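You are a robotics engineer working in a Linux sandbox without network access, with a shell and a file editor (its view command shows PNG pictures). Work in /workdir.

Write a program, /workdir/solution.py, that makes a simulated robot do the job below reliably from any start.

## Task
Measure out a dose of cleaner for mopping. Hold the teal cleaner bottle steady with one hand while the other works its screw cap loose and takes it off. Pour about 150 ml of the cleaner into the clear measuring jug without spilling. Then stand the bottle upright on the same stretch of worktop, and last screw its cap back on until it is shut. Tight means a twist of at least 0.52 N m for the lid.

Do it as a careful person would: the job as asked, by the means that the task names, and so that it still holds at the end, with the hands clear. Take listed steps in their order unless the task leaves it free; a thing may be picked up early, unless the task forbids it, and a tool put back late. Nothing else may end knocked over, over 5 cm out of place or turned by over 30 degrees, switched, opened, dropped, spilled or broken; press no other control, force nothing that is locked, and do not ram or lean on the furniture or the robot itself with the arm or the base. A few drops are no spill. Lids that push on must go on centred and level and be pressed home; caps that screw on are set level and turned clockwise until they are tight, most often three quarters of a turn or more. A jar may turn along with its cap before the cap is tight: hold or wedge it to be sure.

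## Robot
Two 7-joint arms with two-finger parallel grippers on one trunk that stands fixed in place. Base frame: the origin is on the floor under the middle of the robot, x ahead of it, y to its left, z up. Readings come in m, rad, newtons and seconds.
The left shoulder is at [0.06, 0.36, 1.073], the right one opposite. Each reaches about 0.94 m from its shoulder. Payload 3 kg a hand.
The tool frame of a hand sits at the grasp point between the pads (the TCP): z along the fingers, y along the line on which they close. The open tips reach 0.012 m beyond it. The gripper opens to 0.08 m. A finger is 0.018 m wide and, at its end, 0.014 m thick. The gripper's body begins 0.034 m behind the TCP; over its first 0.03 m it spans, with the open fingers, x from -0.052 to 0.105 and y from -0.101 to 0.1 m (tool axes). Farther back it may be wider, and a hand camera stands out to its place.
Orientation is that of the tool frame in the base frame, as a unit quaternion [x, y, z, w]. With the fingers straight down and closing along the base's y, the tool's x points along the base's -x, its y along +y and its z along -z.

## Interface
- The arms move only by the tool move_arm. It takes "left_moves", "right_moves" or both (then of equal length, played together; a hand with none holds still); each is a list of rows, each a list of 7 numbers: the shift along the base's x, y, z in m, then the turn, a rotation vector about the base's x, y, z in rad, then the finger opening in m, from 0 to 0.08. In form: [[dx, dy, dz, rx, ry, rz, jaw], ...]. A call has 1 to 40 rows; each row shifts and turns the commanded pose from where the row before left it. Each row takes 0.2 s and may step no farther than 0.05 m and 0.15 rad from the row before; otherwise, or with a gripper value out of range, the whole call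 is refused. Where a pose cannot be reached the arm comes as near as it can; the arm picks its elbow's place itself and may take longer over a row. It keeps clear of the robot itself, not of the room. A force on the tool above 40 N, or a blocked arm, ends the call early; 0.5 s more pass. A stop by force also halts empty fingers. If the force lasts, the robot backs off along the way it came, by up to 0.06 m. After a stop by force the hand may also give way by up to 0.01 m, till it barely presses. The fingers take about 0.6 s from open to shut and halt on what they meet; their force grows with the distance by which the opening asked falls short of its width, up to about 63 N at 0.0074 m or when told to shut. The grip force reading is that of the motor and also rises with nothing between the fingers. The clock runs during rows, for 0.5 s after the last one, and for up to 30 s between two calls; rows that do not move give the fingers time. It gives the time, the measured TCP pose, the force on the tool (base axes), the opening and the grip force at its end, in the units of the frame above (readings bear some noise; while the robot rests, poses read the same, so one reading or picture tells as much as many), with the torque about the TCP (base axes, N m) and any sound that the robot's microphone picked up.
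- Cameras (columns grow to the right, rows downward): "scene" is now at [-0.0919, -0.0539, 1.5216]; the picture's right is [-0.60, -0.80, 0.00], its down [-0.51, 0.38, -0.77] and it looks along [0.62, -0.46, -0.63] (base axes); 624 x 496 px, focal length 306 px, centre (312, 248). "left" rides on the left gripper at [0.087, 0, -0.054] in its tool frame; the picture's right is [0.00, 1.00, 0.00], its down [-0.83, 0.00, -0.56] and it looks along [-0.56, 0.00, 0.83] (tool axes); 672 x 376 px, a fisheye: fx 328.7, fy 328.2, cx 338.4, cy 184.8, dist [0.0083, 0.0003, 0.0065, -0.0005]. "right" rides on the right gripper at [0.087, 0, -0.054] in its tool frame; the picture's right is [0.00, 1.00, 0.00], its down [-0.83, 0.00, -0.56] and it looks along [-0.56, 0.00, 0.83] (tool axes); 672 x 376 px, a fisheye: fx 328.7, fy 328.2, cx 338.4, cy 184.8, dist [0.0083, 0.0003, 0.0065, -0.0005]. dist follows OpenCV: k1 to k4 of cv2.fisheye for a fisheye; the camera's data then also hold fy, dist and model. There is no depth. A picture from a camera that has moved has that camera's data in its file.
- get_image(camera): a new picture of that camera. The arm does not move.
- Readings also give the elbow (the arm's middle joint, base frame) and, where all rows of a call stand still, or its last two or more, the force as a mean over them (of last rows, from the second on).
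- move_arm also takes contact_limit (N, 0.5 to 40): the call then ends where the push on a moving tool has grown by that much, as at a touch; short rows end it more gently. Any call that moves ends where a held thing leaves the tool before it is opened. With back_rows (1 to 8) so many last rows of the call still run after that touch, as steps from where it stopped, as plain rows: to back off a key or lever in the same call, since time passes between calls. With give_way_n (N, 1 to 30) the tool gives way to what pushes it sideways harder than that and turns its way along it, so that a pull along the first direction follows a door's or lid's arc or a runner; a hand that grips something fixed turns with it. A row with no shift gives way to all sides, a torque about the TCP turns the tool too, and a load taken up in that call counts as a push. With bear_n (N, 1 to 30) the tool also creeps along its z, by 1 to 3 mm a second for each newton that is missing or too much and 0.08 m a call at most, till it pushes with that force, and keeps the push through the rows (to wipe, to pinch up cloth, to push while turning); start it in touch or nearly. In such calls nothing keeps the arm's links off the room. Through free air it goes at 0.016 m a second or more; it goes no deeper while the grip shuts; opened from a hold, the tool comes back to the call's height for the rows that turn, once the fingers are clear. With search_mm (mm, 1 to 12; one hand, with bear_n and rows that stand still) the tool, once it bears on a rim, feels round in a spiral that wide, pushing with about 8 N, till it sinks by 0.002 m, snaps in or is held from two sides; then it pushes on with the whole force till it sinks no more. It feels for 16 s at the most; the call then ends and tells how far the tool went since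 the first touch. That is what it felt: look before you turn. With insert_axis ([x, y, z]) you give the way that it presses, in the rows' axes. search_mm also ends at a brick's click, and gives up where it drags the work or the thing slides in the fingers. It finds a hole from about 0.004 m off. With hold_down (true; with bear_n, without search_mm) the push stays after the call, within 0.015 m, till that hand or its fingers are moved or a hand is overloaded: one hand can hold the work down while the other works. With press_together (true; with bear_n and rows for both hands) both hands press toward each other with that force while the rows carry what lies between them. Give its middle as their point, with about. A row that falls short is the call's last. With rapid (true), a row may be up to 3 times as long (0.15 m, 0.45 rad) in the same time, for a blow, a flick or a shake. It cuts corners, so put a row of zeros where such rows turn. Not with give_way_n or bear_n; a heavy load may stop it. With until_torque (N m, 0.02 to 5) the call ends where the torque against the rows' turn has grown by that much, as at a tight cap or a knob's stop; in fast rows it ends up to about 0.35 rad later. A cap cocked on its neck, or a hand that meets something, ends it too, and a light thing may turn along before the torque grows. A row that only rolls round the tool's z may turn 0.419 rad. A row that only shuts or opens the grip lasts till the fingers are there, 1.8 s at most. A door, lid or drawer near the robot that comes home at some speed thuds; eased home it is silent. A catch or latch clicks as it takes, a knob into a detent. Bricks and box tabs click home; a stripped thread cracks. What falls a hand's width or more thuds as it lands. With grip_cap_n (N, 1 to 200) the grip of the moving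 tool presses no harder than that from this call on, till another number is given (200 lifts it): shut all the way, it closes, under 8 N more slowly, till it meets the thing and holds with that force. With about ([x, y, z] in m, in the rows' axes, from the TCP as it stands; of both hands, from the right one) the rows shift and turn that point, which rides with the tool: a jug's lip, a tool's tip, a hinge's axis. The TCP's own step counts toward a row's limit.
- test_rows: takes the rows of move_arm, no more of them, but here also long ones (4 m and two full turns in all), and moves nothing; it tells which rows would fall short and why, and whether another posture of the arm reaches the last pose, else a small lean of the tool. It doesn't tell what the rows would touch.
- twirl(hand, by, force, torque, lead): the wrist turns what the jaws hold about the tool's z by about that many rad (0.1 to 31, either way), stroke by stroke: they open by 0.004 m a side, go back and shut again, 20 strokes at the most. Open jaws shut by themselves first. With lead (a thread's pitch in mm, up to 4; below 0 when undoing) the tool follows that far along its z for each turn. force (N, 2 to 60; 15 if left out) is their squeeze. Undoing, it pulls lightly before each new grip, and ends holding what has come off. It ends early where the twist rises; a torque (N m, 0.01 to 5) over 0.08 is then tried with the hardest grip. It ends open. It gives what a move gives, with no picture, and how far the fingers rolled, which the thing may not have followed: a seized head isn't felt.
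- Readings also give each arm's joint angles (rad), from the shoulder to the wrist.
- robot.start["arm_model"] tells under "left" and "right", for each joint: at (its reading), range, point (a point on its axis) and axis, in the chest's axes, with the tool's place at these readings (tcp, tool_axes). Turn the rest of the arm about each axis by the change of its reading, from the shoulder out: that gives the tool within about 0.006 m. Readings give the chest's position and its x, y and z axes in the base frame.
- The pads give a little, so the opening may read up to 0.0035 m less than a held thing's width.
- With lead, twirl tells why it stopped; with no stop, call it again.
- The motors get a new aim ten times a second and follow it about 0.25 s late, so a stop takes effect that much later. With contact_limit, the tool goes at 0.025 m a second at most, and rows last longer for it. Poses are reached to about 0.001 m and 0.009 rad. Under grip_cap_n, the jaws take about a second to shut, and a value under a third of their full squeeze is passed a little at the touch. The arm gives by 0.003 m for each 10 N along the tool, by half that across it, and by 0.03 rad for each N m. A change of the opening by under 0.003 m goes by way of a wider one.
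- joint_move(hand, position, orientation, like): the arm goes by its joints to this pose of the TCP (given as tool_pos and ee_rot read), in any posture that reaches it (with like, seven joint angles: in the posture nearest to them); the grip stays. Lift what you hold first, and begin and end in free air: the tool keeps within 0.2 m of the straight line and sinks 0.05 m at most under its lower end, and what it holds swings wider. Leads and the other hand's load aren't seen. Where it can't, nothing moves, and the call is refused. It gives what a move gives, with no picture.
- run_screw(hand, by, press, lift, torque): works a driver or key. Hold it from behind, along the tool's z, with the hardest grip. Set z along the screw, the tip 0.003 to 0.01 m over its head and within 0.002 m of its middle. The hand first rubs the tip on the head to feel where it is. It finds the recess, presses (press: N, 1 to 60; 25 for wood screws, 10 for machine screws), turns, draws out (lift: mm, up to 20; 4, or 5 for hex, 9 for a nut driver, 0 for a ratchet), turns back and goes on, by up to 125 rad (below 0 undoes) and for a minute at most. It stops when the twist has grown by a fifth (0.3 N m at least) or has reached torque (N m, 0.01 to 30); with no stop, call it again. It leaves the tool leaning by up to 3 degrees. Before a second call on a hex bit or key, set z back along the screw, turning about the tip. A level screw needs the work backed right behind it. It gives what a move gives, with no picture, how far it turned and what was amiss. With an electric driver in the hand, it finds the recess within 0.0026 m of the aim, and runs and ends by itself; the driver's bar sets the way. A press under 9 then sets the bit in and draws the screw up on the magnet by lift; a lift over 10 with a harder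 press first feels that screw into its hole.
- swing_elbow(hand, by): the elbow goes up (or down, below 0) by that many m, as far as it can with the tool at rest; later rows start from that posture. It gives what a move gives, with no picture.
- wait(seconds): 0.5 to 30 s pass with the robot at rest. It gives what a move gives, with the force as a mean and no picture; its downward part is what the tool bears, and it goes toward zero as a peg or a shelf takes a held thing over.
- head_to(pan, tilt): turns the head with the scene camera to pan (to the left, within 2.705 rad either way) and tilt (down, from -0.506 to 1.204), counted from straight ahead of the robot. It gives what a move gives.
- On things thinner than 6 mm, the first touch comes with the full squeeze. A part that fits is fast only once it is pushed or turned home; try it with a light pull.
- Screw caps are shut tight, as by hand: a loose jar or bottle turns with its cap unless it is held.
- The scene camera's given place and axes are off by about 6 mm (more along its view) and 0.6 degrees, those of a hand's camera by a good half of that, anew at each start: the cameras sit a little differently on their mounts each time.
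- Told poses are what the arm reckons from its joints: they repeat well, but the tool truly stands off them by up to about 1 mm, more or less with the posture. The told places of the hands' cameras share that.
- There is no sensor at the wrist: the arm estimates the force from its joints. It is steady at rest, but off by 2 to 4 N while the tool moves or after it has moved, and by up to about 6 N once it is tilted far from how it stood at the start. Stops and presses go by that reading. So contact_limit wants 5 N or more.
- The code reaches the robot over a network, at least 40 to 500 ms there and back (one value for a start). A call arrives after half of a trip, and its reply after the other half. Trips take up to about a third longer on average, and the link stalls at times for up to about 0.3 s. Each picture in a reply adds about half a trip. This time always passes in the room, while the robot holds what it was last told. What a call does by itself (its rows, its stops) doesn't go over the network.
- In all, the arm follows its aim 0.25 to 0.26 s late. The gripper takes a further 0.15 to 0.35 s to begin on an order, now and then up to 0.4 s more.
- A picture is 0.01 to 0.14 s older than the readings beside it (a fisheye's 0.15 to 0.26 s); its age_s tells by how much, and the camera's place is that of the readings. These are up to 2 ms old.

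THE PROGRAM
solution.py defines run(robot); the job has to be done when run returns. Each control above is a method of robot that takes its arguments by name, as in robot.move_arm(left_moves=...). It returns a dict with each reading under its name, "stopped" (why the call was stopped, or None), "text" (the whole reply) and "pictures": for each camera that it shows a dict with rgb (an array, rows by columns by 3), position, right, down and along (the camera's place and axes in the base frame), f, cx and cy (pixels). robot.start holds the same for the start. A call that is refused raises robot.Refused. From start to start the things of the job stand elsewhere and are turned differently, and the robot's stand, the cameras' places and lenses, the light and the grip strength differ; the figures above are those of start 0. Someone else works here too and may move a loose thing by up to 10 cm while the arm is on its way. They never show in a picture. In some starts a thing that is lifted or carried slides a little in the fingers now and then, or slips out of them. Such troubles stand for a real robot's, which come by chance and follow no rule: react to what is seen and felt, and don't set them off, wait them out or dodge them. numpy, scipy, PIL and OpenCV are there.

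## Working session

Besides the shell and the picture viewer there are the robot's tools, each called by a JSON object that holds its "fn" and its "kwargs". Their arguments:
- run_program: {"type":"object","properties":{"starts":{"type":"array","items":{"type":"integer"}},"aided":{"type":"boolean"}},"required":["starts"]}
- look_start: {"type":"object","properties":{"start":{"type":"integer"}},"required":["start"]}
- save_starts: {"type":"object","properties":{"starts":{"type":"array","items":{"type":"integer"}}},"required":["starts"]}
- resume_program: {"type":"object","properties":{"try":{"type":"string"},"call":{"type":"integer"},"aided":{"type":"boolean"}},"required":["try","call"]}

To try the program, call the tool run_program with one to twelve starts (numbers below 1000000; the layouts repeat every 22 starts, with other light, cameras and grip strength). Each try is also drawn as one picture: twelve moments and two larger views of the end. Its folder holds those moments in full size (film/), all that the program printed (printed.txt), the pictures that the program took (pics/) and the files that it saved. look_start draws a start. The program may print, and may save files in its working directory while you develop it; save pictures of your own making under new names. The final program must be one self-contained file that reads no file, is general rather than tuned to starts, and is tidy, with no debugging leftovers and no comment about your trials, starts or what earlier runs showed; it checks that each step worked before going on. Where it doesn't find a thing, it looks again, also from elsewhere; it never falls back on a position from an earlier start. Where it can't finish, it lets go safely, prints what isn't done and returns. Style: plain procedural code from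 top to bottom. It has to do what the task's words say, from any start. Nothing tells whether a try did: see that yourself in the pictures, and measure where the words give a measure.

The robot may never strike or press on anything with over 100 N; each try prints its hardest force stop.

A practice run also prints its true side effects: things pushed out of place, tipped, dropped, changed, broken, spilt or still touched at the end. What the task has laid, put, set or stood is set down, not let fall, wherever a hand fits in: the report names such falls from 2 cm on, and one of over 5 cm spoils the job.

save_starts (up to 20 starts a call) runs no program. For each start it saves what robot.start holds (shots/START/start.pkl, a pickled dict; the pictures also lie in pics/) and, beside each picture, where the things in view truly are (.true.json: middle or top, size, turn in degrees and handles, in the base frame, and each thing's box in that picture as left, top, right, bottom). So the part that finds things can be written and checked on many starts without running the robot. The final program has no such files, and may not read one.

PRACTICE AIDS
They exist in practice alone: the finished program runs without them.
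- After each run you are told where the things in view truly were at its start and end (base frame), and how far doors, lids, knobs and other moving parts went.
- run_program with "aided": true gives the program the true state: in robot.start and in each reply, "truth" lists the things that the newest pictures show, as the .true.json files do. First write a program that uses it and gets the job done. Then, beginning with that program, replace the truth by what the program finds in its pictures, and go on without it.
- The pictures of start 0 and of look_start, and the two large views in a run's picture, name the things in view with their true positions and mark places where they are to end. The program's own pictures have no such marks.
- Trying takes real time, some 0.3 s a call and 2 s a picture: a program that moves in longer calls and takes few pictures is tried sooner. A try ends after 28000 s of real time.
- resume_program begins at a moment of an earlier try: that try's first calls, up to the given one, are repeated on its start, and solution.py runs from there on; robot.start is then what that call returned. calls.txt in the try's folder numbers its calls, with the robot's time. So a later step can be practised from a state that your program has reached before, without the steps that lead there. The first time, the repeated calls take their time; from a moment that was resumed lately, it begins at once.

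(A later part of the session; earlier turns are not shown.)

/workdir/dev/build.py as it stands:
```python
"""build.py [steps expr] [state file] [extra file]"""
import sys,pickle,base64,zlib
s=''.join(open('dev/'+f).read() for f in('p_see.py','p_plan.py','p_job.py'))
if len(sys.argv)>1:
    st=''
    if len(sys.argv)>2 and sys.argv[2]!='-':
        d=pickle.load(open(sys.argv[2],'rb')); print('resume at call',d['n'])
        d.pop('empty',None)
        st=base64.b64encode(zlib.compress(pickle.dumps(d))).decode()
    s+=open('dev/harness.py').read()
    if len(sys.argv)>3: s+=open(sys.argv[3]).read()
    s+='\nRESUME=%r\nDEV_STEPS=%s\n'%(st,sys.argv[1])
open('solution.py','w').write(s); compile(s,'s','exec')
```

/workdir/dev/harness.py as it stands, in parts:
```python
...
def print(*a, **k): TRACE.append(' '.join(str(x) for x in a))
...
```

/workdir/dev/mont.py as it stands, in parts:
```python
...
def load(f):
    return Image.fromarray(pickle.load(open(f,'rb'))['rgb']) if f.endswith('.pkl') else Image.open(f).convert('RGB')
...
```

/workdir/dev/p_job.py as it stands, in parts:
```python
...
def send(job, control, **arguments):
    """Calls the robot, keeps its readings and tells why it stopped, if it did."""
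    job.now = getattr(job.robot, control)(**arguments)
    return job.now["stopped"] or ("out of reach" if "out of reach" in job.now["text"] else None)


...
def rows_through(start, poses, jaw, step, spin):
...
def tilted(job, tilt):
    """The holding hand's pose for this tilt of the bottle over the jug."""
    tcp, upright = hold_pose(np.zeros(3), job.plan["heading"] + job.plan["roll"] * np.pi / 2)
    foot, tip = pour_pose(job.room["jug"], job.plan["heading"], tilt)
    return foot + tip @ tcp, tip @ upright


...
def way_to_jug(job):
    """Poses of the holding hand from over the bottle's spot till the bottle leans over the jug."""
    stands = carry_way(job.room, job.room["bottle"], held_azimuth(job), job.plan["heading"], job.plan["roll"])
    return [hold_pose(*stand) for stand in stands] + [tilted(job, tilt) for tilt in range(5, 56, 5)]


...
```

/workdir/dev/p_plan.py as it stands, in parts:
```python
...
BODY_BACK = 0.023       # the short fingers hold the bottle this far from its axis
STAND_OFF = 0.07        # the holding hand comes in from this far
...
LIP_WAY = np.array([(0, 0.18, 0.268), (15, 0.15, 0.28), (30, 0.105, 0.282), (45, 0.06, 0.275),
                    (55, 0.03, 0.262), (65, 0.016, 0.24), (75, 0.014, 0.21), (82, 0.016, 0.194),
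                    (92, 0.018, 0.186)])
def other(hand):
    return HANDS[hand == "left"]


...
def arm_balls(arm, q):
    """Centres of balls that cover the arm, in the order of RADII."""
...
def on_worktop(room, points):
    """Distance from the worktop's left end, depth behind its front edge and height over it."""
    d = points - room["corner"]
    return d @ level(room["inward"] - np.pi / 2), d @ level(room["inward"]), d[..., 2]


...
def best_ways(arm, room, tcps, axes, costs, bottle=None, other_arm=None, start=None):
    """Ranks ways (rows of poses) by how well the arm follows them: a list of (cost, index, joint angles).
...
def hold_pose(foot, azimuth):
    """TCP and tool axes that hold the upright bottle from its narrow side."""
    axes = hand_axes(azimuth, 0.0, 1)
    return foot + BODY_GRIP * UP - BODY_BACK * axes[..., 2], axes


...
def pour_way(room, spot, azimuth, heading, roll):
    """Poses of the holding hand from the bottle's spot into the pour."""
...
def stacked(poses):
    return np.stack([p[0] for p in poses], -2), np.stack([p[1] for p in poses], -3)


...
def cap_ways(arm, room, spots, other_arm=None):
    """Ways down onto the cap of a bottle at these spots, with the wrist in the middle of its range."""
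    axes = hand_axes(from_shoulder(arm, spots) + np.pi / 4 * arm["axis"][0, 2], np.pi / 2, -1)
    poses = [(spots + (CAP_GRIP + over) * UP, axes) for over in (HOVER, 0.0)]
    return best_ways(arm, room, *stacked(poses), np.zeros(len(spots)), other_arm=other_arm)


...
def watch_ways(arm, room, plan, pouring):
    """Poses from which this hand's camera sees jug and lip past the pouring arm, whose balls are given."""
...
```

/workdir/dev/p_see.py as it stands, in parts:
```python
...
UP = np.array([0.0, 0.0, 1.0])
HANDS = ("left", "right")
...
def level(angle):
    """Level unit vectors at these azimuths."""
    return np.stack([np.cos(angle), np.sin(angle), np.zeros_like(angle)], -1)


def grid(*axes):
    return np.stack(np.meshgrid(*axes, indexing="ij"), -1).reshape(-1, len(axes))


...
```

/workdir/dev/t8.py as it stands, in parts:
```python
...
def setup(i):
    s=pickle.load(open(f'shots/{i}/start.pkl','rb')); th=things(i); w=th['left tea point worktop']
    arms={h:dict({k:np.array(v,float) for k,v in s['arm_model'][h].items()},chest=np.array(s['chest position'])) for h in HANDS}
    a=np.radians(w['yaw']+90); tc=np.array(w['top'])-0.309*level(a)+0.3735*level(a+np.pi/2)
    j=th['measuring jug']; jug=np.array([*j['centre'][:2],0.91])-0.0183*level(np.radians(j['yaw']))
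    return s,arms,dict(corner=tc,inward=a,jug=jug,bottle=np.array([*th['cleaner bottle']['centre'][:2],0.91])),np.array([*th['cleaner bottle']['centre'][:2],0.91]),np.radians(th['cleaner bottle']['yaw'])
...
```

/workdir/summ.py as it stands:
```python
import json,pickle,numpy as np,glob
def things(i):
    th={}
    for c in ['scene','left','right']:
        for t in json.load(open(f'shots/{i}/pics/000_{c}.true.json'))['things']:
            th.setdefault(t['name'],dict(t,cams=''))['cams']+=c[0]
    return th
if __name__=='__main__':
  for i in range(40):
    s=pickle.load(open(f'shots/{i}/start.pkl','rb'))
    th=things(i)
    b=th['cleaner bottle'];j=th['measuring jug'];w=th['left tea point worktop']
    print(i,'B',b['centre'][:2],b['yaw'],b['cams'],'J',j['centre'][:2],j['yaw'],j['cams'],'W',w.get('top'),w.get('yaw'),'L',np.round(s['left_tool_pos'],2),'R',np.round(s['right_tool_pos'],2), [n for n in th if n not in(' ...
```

```bash
cd /workdir; grep -v " jm " runs/020_start9/trace.txt | cut -c1-330 | sed -n '2,3p;36,200p' | grep -v -E "^#.. pic right|^    jug" | cut -c1-330; echo; tail -42 runs/020_start15/trace.txt | cut -c1-260
```

```text
=== done survey at call 0
    {'cost': 1.16, 'holder': 'right', 'capper': 'left', 'spot': [0.61, 0.23, 0.91], 'azimuth': -0.39, 'heading': 0.78, 'roll': -1.0}
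#36 pic left unscrew<take_cap_off 
    neck [0.6147 0.2241 0.9093]
=== done take_cap_off at call 36
    {'cost': 1.26, 'holder': 'right', 'capper': 'left', 'spot': [0.61, 0.22, 0.91], 'azimuth': -0.43, 'heading': 0.78, 'roll': -1.0}
#40 pic left prepare_pour<measure_out 
#41 test every row is in reach
#42 move_arm carry_to_jug<measure_out t109.4 r [0.4001, 0.0817, 1.0293] F [-0.2, 0.5, -9.5] Tz -0.03 g 0.0582  |c [0.422 0.068 1.054] y149 t0 |l [0.578 0.064 1.158] y-30 t29
#43 pic left carry_to_jug<measure_out  |c [0.422 0.068 1.053] y149 t0
#44 move_arm carry_to_jug<measure_out t114.7 r [0.4782, -0.1938, 1.0289] F [-0.6, 2.3, -8.9] Tz -0.18 g 0.0582  |c [ 0.497 -0.212  1.053] y136 t0
#45 pic left carry_to_jug<measure_out 
#46 move_arm carry_to_jug<measure_out t120.1 r [0.503, -0.1699, 1.0995] F [-0.6, 0.9, -8.8] Tz -0.15 g 0.0582  |c [ 0.536 -0.174  1.113] y136 t55
#47 pic left carry_to_jug<measure_out 
#48 move_arm tip_once<pour<measure_out t126.4 r [0.5025, -0.1694, 1.0995] F [1.0, 1.1, -9.3] Tz -0.33 g 0.0582  |c [ 0.535 -0.174  1.113] y136 t55
#49 pic left pour<measure_out 
    POUR 68.0 0.0
#50 move_arm tip_once<pour<measure_out t132.9 r [0.5031, -0.169, 1.1] F [0.8, 0.6, -8.6] Tz -0.2 g 0.0582  |c [ 0.536 -0.173  1.114] y136 t55
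#51 pic left pour<measure_out 
    POUR 70.5 0.0
#52 move_arm tip_once<pour<measure_out t139.5 r [0.5027, -0.1697, 1.0999] F [0.1, 1.1, -7.8] Tz -0.13 g 0.0582  |c [ 0.535 -0.174  1.114] y136 t55
#53 pic left pour<measure_out 
    POUR 73.0 0.0
#54 move_arm tip_once<pour<measure_out t146.1 r [0.5025, -0.1691, 1.0998] F [0.8, 0.7, -7.4] Tz -0.2 g 0.0582  |c [ 0.535 -0.173  1.114] y136 t55
#55 pic left pour<measure_out 
    POUR 75.5 0.3855
#56 move_arm tip_once<pour<measure_out t152.6 r [0.5027, -0.1695, 1.0993] F [0.1, 0.7, -8.5] Tz -0.15 g 0.0582  |c [ 0.535 -0.174  1.113] y136 t55
#57 pic left pour<measure_out 
    POUR 78.0 7.3735
#58 move_arm tip_once<pour<measure_out t159.2 r [0.5027, -0.1693, 1.0993] F [1.8, 0.1, -6.4] Tz -0.16 g 0.0582 
#59 pic left pour<measure_out 
    POUR 80.5 19.373
#60 move_arm tip_once<pour<measure_out t165.7 r [0.5025, -0.1693, 1.1] F [0.5, 1.0, -8.1] Tz -0.22 g 0.0582  |c [ 0.535 -0.174  1.114] y136 t55
#61 pic left pour<measure_out 
    POUR 83.0 71.0183
#62 move_arm tip_once<pour<measure_out t172.3 r [0.5024, -0.1696, 1.0996] F [0.2, 1.8, -7.0] Tz -0.35 g 0.058 
#63 pic left pour<measure_out 
    POUR 83.9794 129.6853
#64 move_arm tip_once<pour<measure_out t178.8 r [0.5022, -0.169, 1.0993] F [-0.9, 1.5, -5.8] Tz -0.08 g 0.058  |c [ 0.535 -0.174  1.113] y136 t56
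#65 pic left pour<measure_out 
    POUR 83.149 153.0546
=== done measure_out at call 65
#66 move_arm stand_bottle t187.7 r [0.3876, 0.0129, 1.0296] F [0.6, 0.2, -6.6] Tz -0.12 g 0.058  |c [ 0.409 -0.002  1.054] y146 t0 |l [0.579 0.064 1.158] y-30 t29
#67 move_arm stand_bottle t191.9 r [0.5086, 0.1933, 1.0326] F [-0.6, 1.1, -0.5] Tz -0.17 g 0.0 ('stopped', 'stopped in row 18 (right hand): the held thing left the tool; the commanded pose is now the measured one') ('heard', 'thud')  |c [0.158 0.276 0.047] y55 t94 |l [0.579 0.065 1.158] y-29 t29
Traceback (most recent call last):
  File "solution.py", line 1180, in run
    step(job); job.n = p.n
    ~~~~^^^^^
  File "solution.py", line 1066, in stand_bottle
    raise Trouble("the bottle was stopped or lost on its way back")
<run_path>.Trouble: the bottle was stopped or lost on its way back


#36 pic left unscrew<take_cap_off 
    neck [ 0.6018 -0.0136  0.9087]
=== done take_cap_off at call 36
    {'cost': 1.34, 'holder': 'right', 'capper': 'left', 'spot': [0.6, -0.02, 0.91], 'azimuth': -0.97, 'heading': 0.52, 'roll': -1.0}
#37 jm left travel<prepare_pour<measure_out posture off 0.02  |l [ 0.644 -0.019  1.32 ] y137 t22
#38 jm left travel<prepare_pour<measure_out posture off 0.07  |l [ 0.668 -0.037  1.307] y110 t26
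#39 jm left travel<prepare_pour<measure_out posture off 0.04  |l [ 0.691 -0.054  1.295] y86 t31
#40 jm left travel<prepare_pour<measure_out posture off 0.03  |l [ 0.754 -0.045  1.18 ] y51 t30
#41 pic left prepare_pour<measure_out 
    jug [ 0.7259 -0.2249  0.9087] 0.5414 0.4796 0.0055
#42 test every row is in reach
#43 move_arm carry_to_jug<measure_out t111.9 r [0.5061, -0.1123, 1.0282] F [-0.9, -6.1, -6.9] Tz 0.73 g 0.0584  |c [ 0.518 -0.131  1.054] y121 t2
#44 pic left carry_to_jug<measure_out 
    jug [ 0.7259 -0.2296  0.9087] 0.5172 0.4905 0.0086
#45 move_arm carry_to_jug<measure_out t115.7 r [0.539, -0.2999, 1.0288] F [-1.0, -2.6, -7.3] Tz 0.38 g 0.0584  |c [ 0.55  -0.319  1.055] y118 t2
#46 pic left carry_to_jug<measure_out 
    jug [ 0.7259 -0.2296  0.9087] 0.5404 0.404 0.0086
#47 move_arm carry_to_jug<measure_out t121.0 r [0.5699, -0.282, 1.0984] F [0.7, -2.8, -8.1] Tz 0.35 g 0.0584  |c [ 0.599 -0.29   1.114] y120 t55
#48 pic left carry_to_jug<measure_out 
    jug [ 0.6416 -0.3233  0.9087] 0.5599 0.5349 0.1282
#49 pic scene jug_moved<carry_to_jug<measure_out  |c [ 0.599 -0.291  1.114] y120 t55
    jug2 [ 0.8066 -0.3409  0.9087] 0.325 0.2886 0.1461
#50 move_arm stand_bottle<measure_out t129.9 r [0.5519, -0.346, 1.028] F [-0.2, -2.6, -6.2] Tz 0.44 g 0.0584  |c [ 0.564 -0.365  1.054] y119 t1 |l [ 0.754 -0.046  1.18 ] y51 t30
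#51 move_arm stand_bottle<measure_out t136.0 r [0.5914, 0.0052, 1.0282] F [-0.6, -4.1, -8.4] Tz 0.23 g 0.0584  |c [ 0.604 -0.013  1.054] y123 t1 |l [ 0.754 -0.045  1.18 ] y51 t30
#52 move_arm shift<set_down<stand_bottle t140.4 r [0.5913, 0.0052, 1.0087] F [1.2, -4.4, -1.2] Tz 0.23 g 0.0584  |c [ 0.603 -0.013  1.035] y123 t1 |l [ 0.753 -0.045  1.18 ] y51 t30
#53 move_arm set_jaw<stand_bottle<measure_out t141.8 r [0.5914, 0.0052, 1.0089] F [-2.3, -4.2, 1.9] Tz 0.56 g 0.0796  |c [ 0.605 -0.014  1.034] y123 t0
#54 wait stand_bottle<measure_out t143.3 
#55 move_arm set_jaw<grip<stand_bottle<measure_out t145.0 r [0.5914, 0.0052, 1.0087] F [-1.3, -2.8, 1.4] Tz 0.44 g 0.0584 
Traceback (most recent call last):
  File "solution.py", line 1180, in run
    step(job); job.n = p.n
    ~~~~^^^^^
  File "solution.py", line 1077, in measure_out
    prepare_pour(job)
    ~~~~~~~~~~~~^^^^^
  File "solution.py", line 1005, in prepare_pour
    replan(job, holders=[holder], held=(joints(job, holder), held_azimuth(job)))
    ~~~~~~^^^^^^^^^^^^^^^^^^^^^^^^^^^^^^^^^^^^^^^^^^^^^^^^^^^^^^^^^^^^^^^^^^^^^^
  File "solution.py", line 873, in replan
    raise Trouble("found no way to pour into the jug")
<run_path>.Trouble: found no way to pour into the jug
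```

View /workdir/runs/020_start9/film.png

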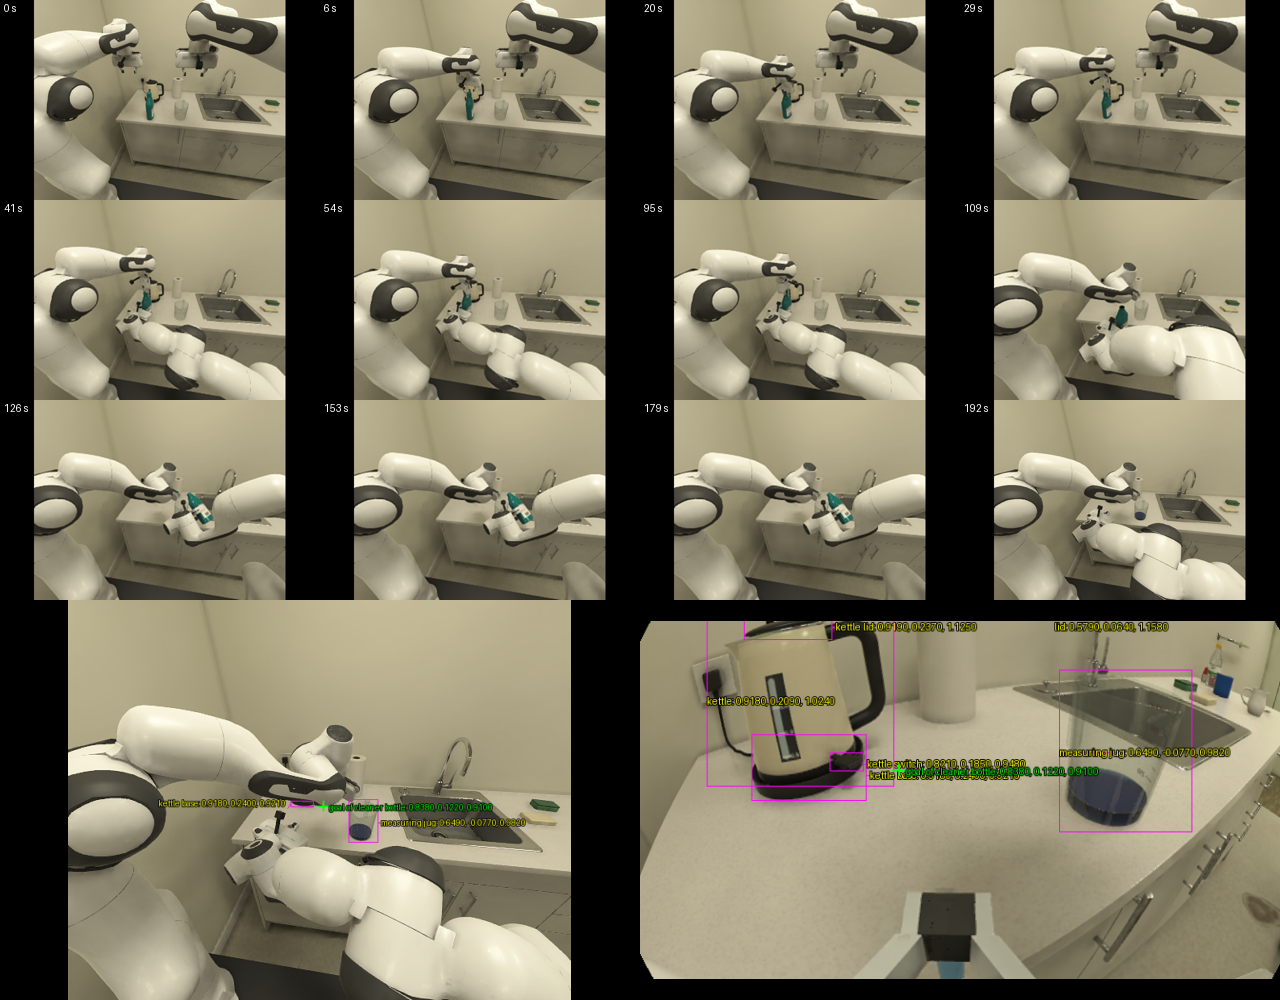

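```bash
cd /workdir && cat > dev/slide.py <<'EOF'
"""slides in the grip and moves by others, from the logged truth"""
exec(open('/workdir/dev/lib.py').read())
for run in sorted(sum([glob.glob(f'runs/{r}*/calls.pkl') for r in sys.argv[1:]],[])):
    C=pickle.load(open(run,'rb')); last={}; ref={}; out=[]
    for c in C:
        T={t['name']:t for t in c.get('truth') or []}
        for n in ('cleaner bottle','lid','measuring jug'):
            if n not in T: continue
            p=np.array(T[n]['centre']); heldby=None
            for h in HANDS:
                tcp=np.array(c[h+'_tool_pos']); R=Rotation.from_quat(c[h+'_ee_rot']).as_matrix(); g=c[h+'_finger_gap']
                w={'lid':0.039,'cleaner bottle':0.0585}.get(n,9)
                if abs(g-w)<0.003 and np.linalg.norm(p-tcp)<0.06 and c['name']!='twirl':
                    rel=(p-tcp)@R; k=(n,h); heldby=h
                    if k in ref and np.linalg.norm(rel-ref[k])>0.0025: out.append('  #%d %s %s slid %s tilt %d'%(c['n'],c['who'][:25],n,np.round(1000*(rel-ref[k]),1),T[n]['tilt'])); ref[k]=rel
                    ref.setdefault(k,rel)
                else: ref.pop((n,h),None)
            near=min(np.linalg.norm(p-np.array(c[h+'_tool_pos'])) for h in HANDS)
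            anyhold=any(0.03<c[h+'_finger_gap']<0.07 for h in HANDS)
            if n in last and n!='lid' and (n[0]=='m' or not anyhold) and np.linalg.norm(p-last[n])>0.004: out.append('  #%d %s %s moved %s tilt %d near %.2f'%(c['n'],c['who'][:25],n,np.round(1000*(p-last[n])),T[n]['tilt'],near))
            last[n]=p
        if c.get('heard') or 'left the tool' in str(c['stopped']): out.append('  #%d %s %s %s'%(c['n'],c['who'][:25],c.get('heard'),str(c['stopped'])[:70]))
    print(run.split('/')[1],*out,sep='\n')
EOF
python3 dev/slide.py 019 020
cat > dev/x6.py <<'EOF'
def exp(job):
    h=job.plan['holder']; way=way_to_jug(job); tcp,axes=job.stand
    back=way[:0:-1]+[(tcp + 0.02 * UP, axes)]
    rows=rows_through(tilted(job,55),back,0.0,0.015,0.06)
    rows=rows[40:]
    for k in range(0,len(rows),2):
        why=send(job,'move_arm',**{h+'_moves':rows[k:k+2]})
        print('   grip',job.now[h+'_gripper_force'])
        if why: break
EOF
python3 dev/build.py '[exp]' runs/020_start9/state_measure_out.pkl dev/x6.py
```

```text
019_start0
019_start3
019_start5
  #10 fetch<take_hold lid slid [ 5.1  0.1 13.1] tilt 2
  #12 set_jaw<fetch<take_hold cleaner bottle moved [-1.  4. -1.] tilt 0 near 0.13
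  #54 tip_once<pour<measure_out cleaner bottle slid [-2.5  0.5  7.9] tilt 55
019_start6
  #43 carry_to_jug<measure_out cleaner bottle slid [-22.   -1.    0.9] tilt 1
  #51 tip_once<pour<measure_out cleaner bottle slid [-2.5  0.1  6.1] tilt 55
019_start7
019_start8
  #90 set_jaw<let_go cleaner bottle moved [ 4. -2. -2.] tilt 0 near 0.04
020_start10
  #52 tip_once<pour<measure_out cleaner bottle slid [0.5 0.1 2.9] tilt 55
020_start11
  #50 carry_to_jug<measure_out cleaner bottle slid [-6.1  0.4  8.9] tilt 7
  #76 stand_bottle cleaner bottle slid [-3.5  0.2  3. ] tilt 10
020_start12
020_start13
020_start14
020_start15
020_start16
  #68 stand_bottle cleaner bottle slid [-1.6  0.3  4.5] tilt 2
  #85 set_jaw<let_go cleaner bottle moved [-5. -5. -2.] tilt 0 near 0.03
020_start9
  #67 stand_bottle thud stopped in row 18 (right hand): the held thing left the tool; the comm
resume at call 65
```

{"fn": "resume_program", "kwargs": {"try": "020_start9", "call": 66, "aided": true}}

```text
start 9: the program ran to its end; ended at 200 s after 12 calls; force stops 0; side effects: floor cleaner is still touched; floor cleaner/cap is still touched; picture: runs/021_start9/film.png
truly, at the start (base frame, m): cleaner bottle middle [0.602, 0.193, 1.034], turned 176.0 degrees; measuring jug middle [0.649, -0.077, 0.982], turned -17.0 degrees; left tea point worktop top [0.838, 0.122, 0.91], turned -90.0 degrees; lid middle [0.602, 0.193, 1.149], turned 176.0 degrees; kettle lid middle [0.919, 0.237, 1.125], turned to -0.0 degrees (shut 0.0, open 82.0)
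truly, at the end (base frame, m): cleaner bottle middle [0.634, 0.212, 1.041], turned 154.0 degrees; measuring jug middle [0.649, -0.077, 0.982], turned -17.0 degrees; left tea point worktop top [0.838, 0.122, 0.91], turned -90.0 degrees; lid middle [0.578, 0.064, 1.158], turned -29.0 degrees; kettle switch middle [0.821, 0.185, 0.948], turned to 0.0 degrees (shut 0.0, open 14.0); kettle middle [0.918, 0.209, 1.024], turned -90.0 degrees; kettle lid middle [0.919, 0.237, 1.125], turned to -0.0 degrees (shut 0.0, open 82.0); kettle base middle [0.918, 0.24, 0.921], turned -90.0 degrees
truly, parts that move: kettle lid turns from 0 (shut) to 82 (open) degrees: -0 at the start, -0 to -0 on the way, -0 at the end; kettle switch turns from 0 (shut) to 14 (open) degrees: 0 at the start, 0 to 0 on the way, 0 at the end
ml [] | === done exp at call 77
```

```bash
cd /workdir && cut -c1-200 runs/021_start9/trace.txt; for r in 019_start5:'#(8|9|10|11|12|53|54|55) ' 019_start6:'#(42|43|44|45|49|51) ' 020_start11:'#(48|50|52|75|76|77|78|79|80|81) '; do echo ${r%%:*}; grep -E "^${r#*:}" runs/${r%%:*}/trace.txt | cut -c1-230; done
```

```text
#66 move_arm exp t188.7 r [0.3922, 0.0396, 1.0299] F [0.0, 0.0, -7.6] Tz 0.01 g 0.058  |c [0.414 0.025 1.054] y147 t0 |l [0.578 0.064 1.158] y-30 t29 |m [ 0.631 -0.072  0.982] y-17 t0
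   grip 66.7
#67 move_arm exp t189.7 r [0.3975, 0.0672, 1.0301] F [0.6, 0.5, -7.9] Tz -0.12 g 0.058  |c [0.42  0.053 1.054] y148 t0
   grip 67.3
#68 move_arm exp t190.6 r [0.4075, 0.0914, 1.0297] F [-0.6, 0.2, -8.2] Tz -0.05 g 0.058  |c [0.43  0.078 1.054] y149 t0
   grip 66.7
#69 move_arm exp t191.6 r [0.4226, 0.1111, 1.0298] F [-7.4, -6.7, -9.3] Tz -0.43 g 0.058  |c [0.444 0.097 1.054] y149 t2 |l [0.581 0.067 1.158] y-31 t28
   grip 66.4
#70 move_arm exp t192.6 r [0.4382, 0.1308, 1.0284] F [-11.9, -13.9, -9.8] Tz -0.69 g 0.0586  |c [0.458 0.114 1.055] y148 t9 |l [0.583 0.071 1.158] y-33 t28
   grip 68.2
#71 move_arm exp t193.5 r [0.4549, 0.1504, 1.0285] F [-13.9, -17.9, -10.5] Tz -0.59 g 0.0613  |c [0.473 0.129 1.058] y146 t17 |l [0.584 0.072 1.159] y-34 t28
   grip 67.6
#72 move_arm exp t195.0 r [0.4716, 0.1714, 1.0286] F [-13.7, -21.4, -9.3] Tz -0.74 g 0.0651  |c [0.487 0.146 1.06 ] y145 t25 |l [0.585 0.074 1.158] y-35 t28
   grip 68.0
#73 move_arm exp t196.7 r [0.4992, 0.1893, 1.0301] F [-0.1, 1.2, -7.2] Tz -0.15 g 0.0565  |c [0.543 0.165 1.041] y150 t31 |l [0.579 0.064 1.158] y-29 t29
   grip 64.3
#74 move_arm exp t197.7 r [0.5247, 0.2017, 1.0299] F [-0.3, 1.1, -6.4] Tz -0.03 g 0.0565  |c [0.569 0.178 1.041] y151 t31 |l [0.578 0.064 1.159] y-29 t29
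   grip 64.1
#75 move_arm exp t198.6 r [0.5504, 0.2143, 1.0301] F [-0.2, 1.5, -7.9] Tz -0.15 g 0.0565  |c [0.595 0.191 1.041] y152 t32 |l [0.578 0.064 1.158] y-29 t29
   grip 63.9
#76 move_arm exp t199.6 r [0.5767, 0.2275, 1.0301] F [-0.6, 1.0, -7.4] Tz -0.07 g 0.0565  |c [0.621 0.205 1.041] y153 t32
   grip 64.3
#77 move_arm exp t200.4 r [0.5887, 0.2338, 1.03] F [0.0, 1.6, -7.6] Tz -0.26 g 0.0565  |c [0.634 0.212 1.041] y154 t31
   grip 63.9
=== done exp at call 77
019_start5
#8 move_arm set_jaw<grip<fetch<take_hold t19.3 l [0.5741, 0.1406, 1.1481] F [-1.0, 1.2, 0.1] Tz -0.12 g 0.0394  |c [0.575 0.14  1.034] y-34 t0 |l [0.575 0.14  1.15 ] y-34 t0
#9 move_arm shift<fetch<take_hold t20.9 l [0.5746, 0.1397, 1.1562] F [-0.6, 0.7, -8.6] Tz -0.08 g 0.0394  |c [0.575 0.139 1.042] y-34 t0 |l [0.575 0.139 1.157] y-34 t0
#10 move_arm fetch<take_hold t23.9 l [0.6099, 0.0792, 1.1622] F [-1.3, 2.4, 2.9] Tz 0.08 g 0.0387  |c [0.607 0.087 1.035] y-51 t2 |l [0.607 0.082 1.151] y-51 t2
#11 move_arm shift<set_down<fetch t26.2 l [0.6104, 0.0788, 1.1623] F [-0.7, 0.4, -6.0] Tz 0.11 g 0.0387 ('stopped', "stopped in row 7 (left hand): the force on the tool changed by as much as was asked; the commanded pose now lies 
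#12 move_arm set_jaw<fetch<take_hold t28.2 l [0.61, 0.0783, 1.1619] F [-0.5, -0.1, 0.7] Tz -0.11 g 0.08  |c [0.606 0.09  1.034] y-53 t0 |l [0.606 0.09  1.149] y-53 t0
#53 pic left pour<measure_out 
#54 move_arm tip_once<pour<measure_out t153.5 r [0.5777, -0.0909, 1.0975] F [-0.4, -1.3, -8.5] Tz -0.1 g 0.0573  |c [ 0.605 -0.117  1.111] y-76 t55
#55 pic left pour<measure_out 
019_start6
#42 test every row is in reach
#43 move_arm carry_to_jug<measure_out t126.0 r [0.489, 0.0409, 1.0294] F [-1.9, -3.9, -11.8] Tz 0.36 g 0.0588  |c [0.511 0.029 1.032] y154 t1
#44 pic left carry_to_jug<measure_out 
#45 move_arm carry_to_jug<measure_out t131.2 r [0.6145, -0.2119, 1.0311] F [-1.9, -4.7, -2.6] Tz 0.43 g 0.0585  |c [ 0.633 -0.23   1.034] y138 t0
#49 move_arm tip_once<pour<measure_out t143.0 r [0.64, -0.1864, 1.098] F [-1.7, -3.2, -12.6] Tz 0.2 g 0.0585 
#51 move_arm tip_once<pour<measure_out t149.6 r [0.6397, -0.1864, 1.0978] F [-1.3, -3.0, -12.5] Tz 0.13 g 0.0576  |c [ 0.662 -0.208  1.097] y133 t55
020_start11
#48 pic left prepare_pour<measure_out  |c [0.61  0.091 1.034] y131 t0 |l [ 0.711 -0.052  1.156] y47 t29
#50 move_arm carry_to_jug<measure_out t129.5 r [0.4558, 0.0037, 1.0298] F [2.8, 0.4, -6.5] Tz 0.2 g 0.0571  |c [ 0.473 -0.026  1.048] y119 t7
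#52 move_arm carry_to_jug<measure_out t134.1 r [0.4506, -0.2144, 1.0293] F [1.5, -1.8, -6.1] Tz 0.12 g 0.0571  |c [ 0.459 -0.247  1.048] y105 t6 |l [ 0.711 -0.052  1.156] y47 t29
#75 pic left pour<measure_out  |c [ 0.508 -0.234  1.11 ] y99 t55
#76 move_arm stand_bottle t216.6 r [0.4555, 0.0024, 1.0293] F [1.6, -0.2, -4.9] Tz 0.18 g 0.0566  |c [ 0.474 -0.03   1.044] y119 t10
#77 move_arm stand_bottle t220.1 r [0.5935, 0.1095, 1.0297] F [2.1, -0.9, -7.0] Tz 0.09 g 0.0566  |c [0.617 0.08  1.045] y129 t10
#78 move_arm shift<set_down<stand_bottle t222.9 r [0.593, 0.109, 1.0229] F [2.1, -1.2, -4.3] Tz 0.25 g 0.0566 ('stopped', "stopped in row 11 (right hand): the force on the tool changed by as much as was asked; the commanded pose n
#79 move_arm set_jaw<stand_bottle t224.2 r [0.5931, 0.1092, 1.023] F [2.0, 0.1, 2.3] Tz 0.19 g 0.0796  |c [0.605 0.095 1.034] y130 t0
#80 wait stand_bottle t225.8 
#81 move_arm set_jaw<grip<stand_bottle t227.6 r [0.593, 0.1093, 1.0229] F [2.3, -0.1, 2.1] Tz 0.08 g 0.0595  |c [0.604 0.095 1.034] y130 t0
```

```bash
cd /workdir && cat > dev/t12.py <<'EOF'
exec(open('dev/t8.py').read().split("if __name__")[0])
LIP_WAY[0,1]=0.2; BODY_BACK=0.017
for i in range(int(sys.argv[1]),int(sys.argv[2])):
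    s,arms,room,b,yaw=setup(i); o=[]
    ju=on_worktop(room,room['jug'])
    for holder in HANDS:
        heading,roll=grid(room['inward']+np.radians(np.arange(-180,180,10)),[-1,1]).T
        spot=room['jug']-0.216*level(heading); az=heading+roll*np.pi/2
        al,de,_=on_worktop(room,spot); ok=(de>0.06)&(al<0.69)&(al>0.06)
        heading,roll,spot,az=heading[ok],roll[ok],spot[ok],az[ok]
        tcp,axes=hold_pose(spot,az)
        poses=[(tcp-STAND_OFF*axes[...,2],axes),(tcp,axes)]+pour_way(room,spot,az,heading,roll)[5:]
        ways=best_ways(arms[holder],room,*stacked(poses),np.zeros(len(az)))
        res=[]
        for cost,k,J in sorted({w[1]:w for w in ways[::-1]}.values(),key=lambda w:w[0])[:6]:
            plan=dict(spot=spot[k],azimuth=az[k],heading=heading[k],roll=roll[k]); balls=arm_balls(arms[holder],J)
            c=cap_ways(arms[other(holder)],room,spot[k][None],balls[:2]); w=watch_ways(arms[other(holder)],room,plan,balls)
            res.append('h%d%s %.1f/%s/%s'%(np.degrees(heading[k]-room['inward']),'+-'[int(roll[k]<0)],cost,'%.1f'%c[0][0] if c else '-','%.1f'%w[0][0] if w else '-'))
        o.append(holder[0]+': '+'  '.join(res[:4]))
    print(i,'jug u%.2f d%.2f (%.2f,%.2f)'%(*ju[:2],*room['jug'][:2]),' | '.join(o),flush=True)
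EOF
python3 dev/t12.py 0 11 > /tmp/a.txt & python3 dev/t12.py 11 22 > /tmp/b.txt; wait; cat /tmp/a.txt /tmp/b.txt
```

```text
0 jug u0.48 d0.19 (0.49,-0.53) l: h-59+ 0.8/0.5/0.3  h-70+ 0.8/0.6/0.4  h-80+ 1.3/0.6/0.4  h-90+ 4.8/0.6/0.4 | r: h-99+ 0.8/-/-  h-90+ 0.9/-/-  h-80+ 1.1/-/-  h-70+ 1.6/-/-
1 jug u0.64 d0.07 (0.60,-0.10) l: h-90+ 0.9/0.7/0.4  h-140+ 1.0/-/0.4  h-100+ 1.7/-/0.4  h-130+ 2.0/-/0.5 | r: h-90+ 0.8/0.5/1.6  h-100+ 0.8/0.4/-  h-110+ 0.8/0.3/-  h-119+ 0.8/0.2/-
2 jug u0.56 d0.17 (0.70,-0.02) l: h-70+ 0.8/-/0.1  h-80+ 0.8/-/0.2  h-90+ 1.5/-/0.3 | r: h-80+ 0.8/0.5/2.4  h-90+ 0.8/0.4/-  h-100+ 0.8/0.6/1.5  h-70+ 1.1/0.6/1.6
3 jug u0.59 d0.24 (0.82,-0.14) l: h-40+ 0.8/0.1/0.3  h-50+ 0.8/-/0.2  h-59+ 0.8/-/0.1  h-70+ 0.8/-/0.1 | r: h-90+ 0.8/-/-  h-80+ 1.2/-/-  h-40+ 2.0/0.4/2.4
4 jug u0.65 d0.14 (0.72,-0.16) l: h-70+ 0.8/0.5/0.4  h-80+ 0.8/-/0.4  h-90+ 0.8/-/0.4  h-100+ 1.4/-/0.4 | r: h-90+ 0.8/1.2/-  h-100+ 0.8/-/-  h-110+ 0.8/-/-  h-119+ 0.8/-/-
5 jug u0.56 d0.21 (0.74,-0.07) l: h-50+ 0.8/0.3/0.2  h-59+ 0.8/-/0.1  h-70+ 0.8/-/0.1  h-80+ 0.8/-/0.1 | r: h-90+ 0.8/0.8/-  h-100+ 0.8/-/-  h-80+ 0.9/0.6/-  h-70+ 1.5/0.6/3.1
6 jug u0.53 d0.19 (0.77,-0.09) l: h-59+ 0.8/-/0.1  h-70+ 0.8/-/0.1  h-80+ 0.8/-/0.1  h-90+ 1.0/-/0.1 | r: h-90+ 0.8/-/-  h-100+ 0.8/-/-  h-80+ 0.9/0.6/-  h-70+ 1.8/0.6/-
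7 jug u0.58 d0.10 (0.63,-0.08) l: h-80+ 0.8/1.0/0.4  h-90+ 0.9/-/0.4  h-130+ 1.7/-/0.5  h-100+ 2.1/-/0.4 | r: h-80+ 0.8/0.6/1.3  h-90+ 0.8/0.5/2.0  h-100+ 0.8/0.4/-  h-110+ 0.8/0.3/-
8 jug u0.61 d0.11 (0.64,-0.17) l: h-80+ 0.8/0.6/0.5  h-90+ 0.8/0.6/0.4  h-100+ 1.1/-/0.4 | r: h-90+ 0.8/0.6/-  h-100+ 0.8/0.5/-  h-110+ 0.8/1.9/-  h-119+ 0.8/-/-
9 jug u0.57 d0.10 (0.63,-0.07) l: h-80+ 0.8/-/0.4  h-90+ 1.0/-/0.4  h-130+ 1.6/-/0.4  h-100+ 2.3/-/0.4 | r: h-80+ 0.8/0.6/1.4  h-90+ 0.8/0.5/2.1  h-100+ 0.8/0.4/-  h-110+ 0.8/0.3/-
10 jug u0.54 d0.16 (0.74,-0.10) l: h-70+ 0.8/-/0.1  h-80+ 0.8/-/0.2  h-90+ 1.0/-/0.3  h-100+ 2.3/-/0.3 | r: h-90+ 0.8/0.7/-  h-100+ 0.8/-/-  h-110+ 0.8/-/-  h-80+ 0.9/0.6/-
11 jug u0.64 d0.12 (0.65,-0.19) l: h-80+ 0.8/0.5/0.5  h-90+ 0.8/0.6/0.4  h-100+ 1.0/2.2/0.4 | r: h-100+ 0.8/0.5/-  h-110+ 0.8/-/-  h-119+ 0.8/-/-  h-90+ 0.8/0.6/-
12 jug u0.52 d0.17 (0.70,-0.22) l: h-59+ 0.8/0.3/0.2  h-70+ 0.8/0.4/0.1  h-80+ 0.8/0.5/0.1  h-90+ 0.8/-/0.2 | r: h-100+ 0.8/-/-  h-110+ 0.8/-/-  h-90+ 0.9/-/-  h-80+ 1.6/0.6/-
13 jug u0.59 d0.15 (0.68,-0.09) l: h-70+ 0.8/0.7/0.3  h-80+ 0.8/-/0.3  h-90+ 1.0/-/0.4  h-100+ 2.2/-/0.4 | r: h-100+ 0.8/0.4/-  h-90+ 0.8/0.5/-  h-110+ 0.8/-/-  h-80+ 0.8/0.6/2.5
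14 jug u0.62 d0.08 (0.61,-0.18) l: h-90+ 0.8/0.6/0.5  h-100+ 1.0/0.6/0.4 | r: h-90+ 0.8/0.6/2.5  h-100+ 0.8/0.5/-  h-110+ 0.8/0.4/-  h-119+ 0.8/-/-
15 jug u0.72 d0.20 (0.73,-0.23) l: h-59+ 0.8/0.3/0.4  h-70+ 0.8/0.4/0.4  h-80+ 0.8/0.6/0.4  h-90+ 0.8/-/0.2 | r: h-100+ 0.8/-/-  h-90+ 0.9/-/-  h-80+ 1.7/-/-
16 jug u0.65 d0.37 (0.90,-0.16) l: h-59+ 0.8/-/0.3  h-50+ 0.9/-/0.6 | r: h-50+ 1.6/-/-  h-40+ 1.9/-/-
17 jug u0.68 d0.31 (0.84,-0.23) l: h-59+ 0.8/-/0.4  h-70+ 0.8/-/0.3  h-50+ 1.2/0.2/0.5 | r: h0- 0.8/-/-  h-50+ 1.7/-/-  h-10- 2.3/-/-
18 jug u0.63 d0.21 (0.74,-0.13) l: h-50+ 0.8/0.2/0.3  h-59+ 0.8/0.4/0.1  h-70+ 0.8/-/0.1  h-80+ 0.8/-/0.1 | r: h-90+ 0.8/-/-  h-100+ 0.8/-/-  h-80+ 1.1/0.6/-  h-70+ 2.2/0.6/-
19 jug u0.53 d0.19 (0.71,-0.03) l: h-59+ 0.8/-/0.1  h-70+ 0.8/-/0.1  h-80+ 0.8/-/0.1  h-90+ 1.4/-/0.2 | r: h-80+ 0.8/0.6/-  h-90+ 0.8/0.5/-  h-100+ 0.8/-/-  h-70+ 1.2/0.6/2.5
20 jug u0.56 d0.27 (0.79,-0.11) l: h-29+ 0.8/0.1/0.4  h-40+ 0.8/0.1/0.2  h-50+ 0.8/1.6/0.2  h-59+ 0.8/-/0.1 | r: h-90+ 0.8/-/-  h20- 0.8/-/0.7  h29- 0.8/-/0.4  h-80+ 1.0/-/-
21 jug u0.63 d0.07 (0.60,-0.14) l: h-90+ 0.8/0.6/0.4  h-140+ 1.1/-/0.4  h-100+ 1.3/0.9/0.4  h-130+ 2.4/-/0.5 | r: h-90+ 0.8/0.6/1.7  h-100+ 0.8/0.5/-  h-110+ 0.8/0.4/-  h-119+ 0.8/0.5/-
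```

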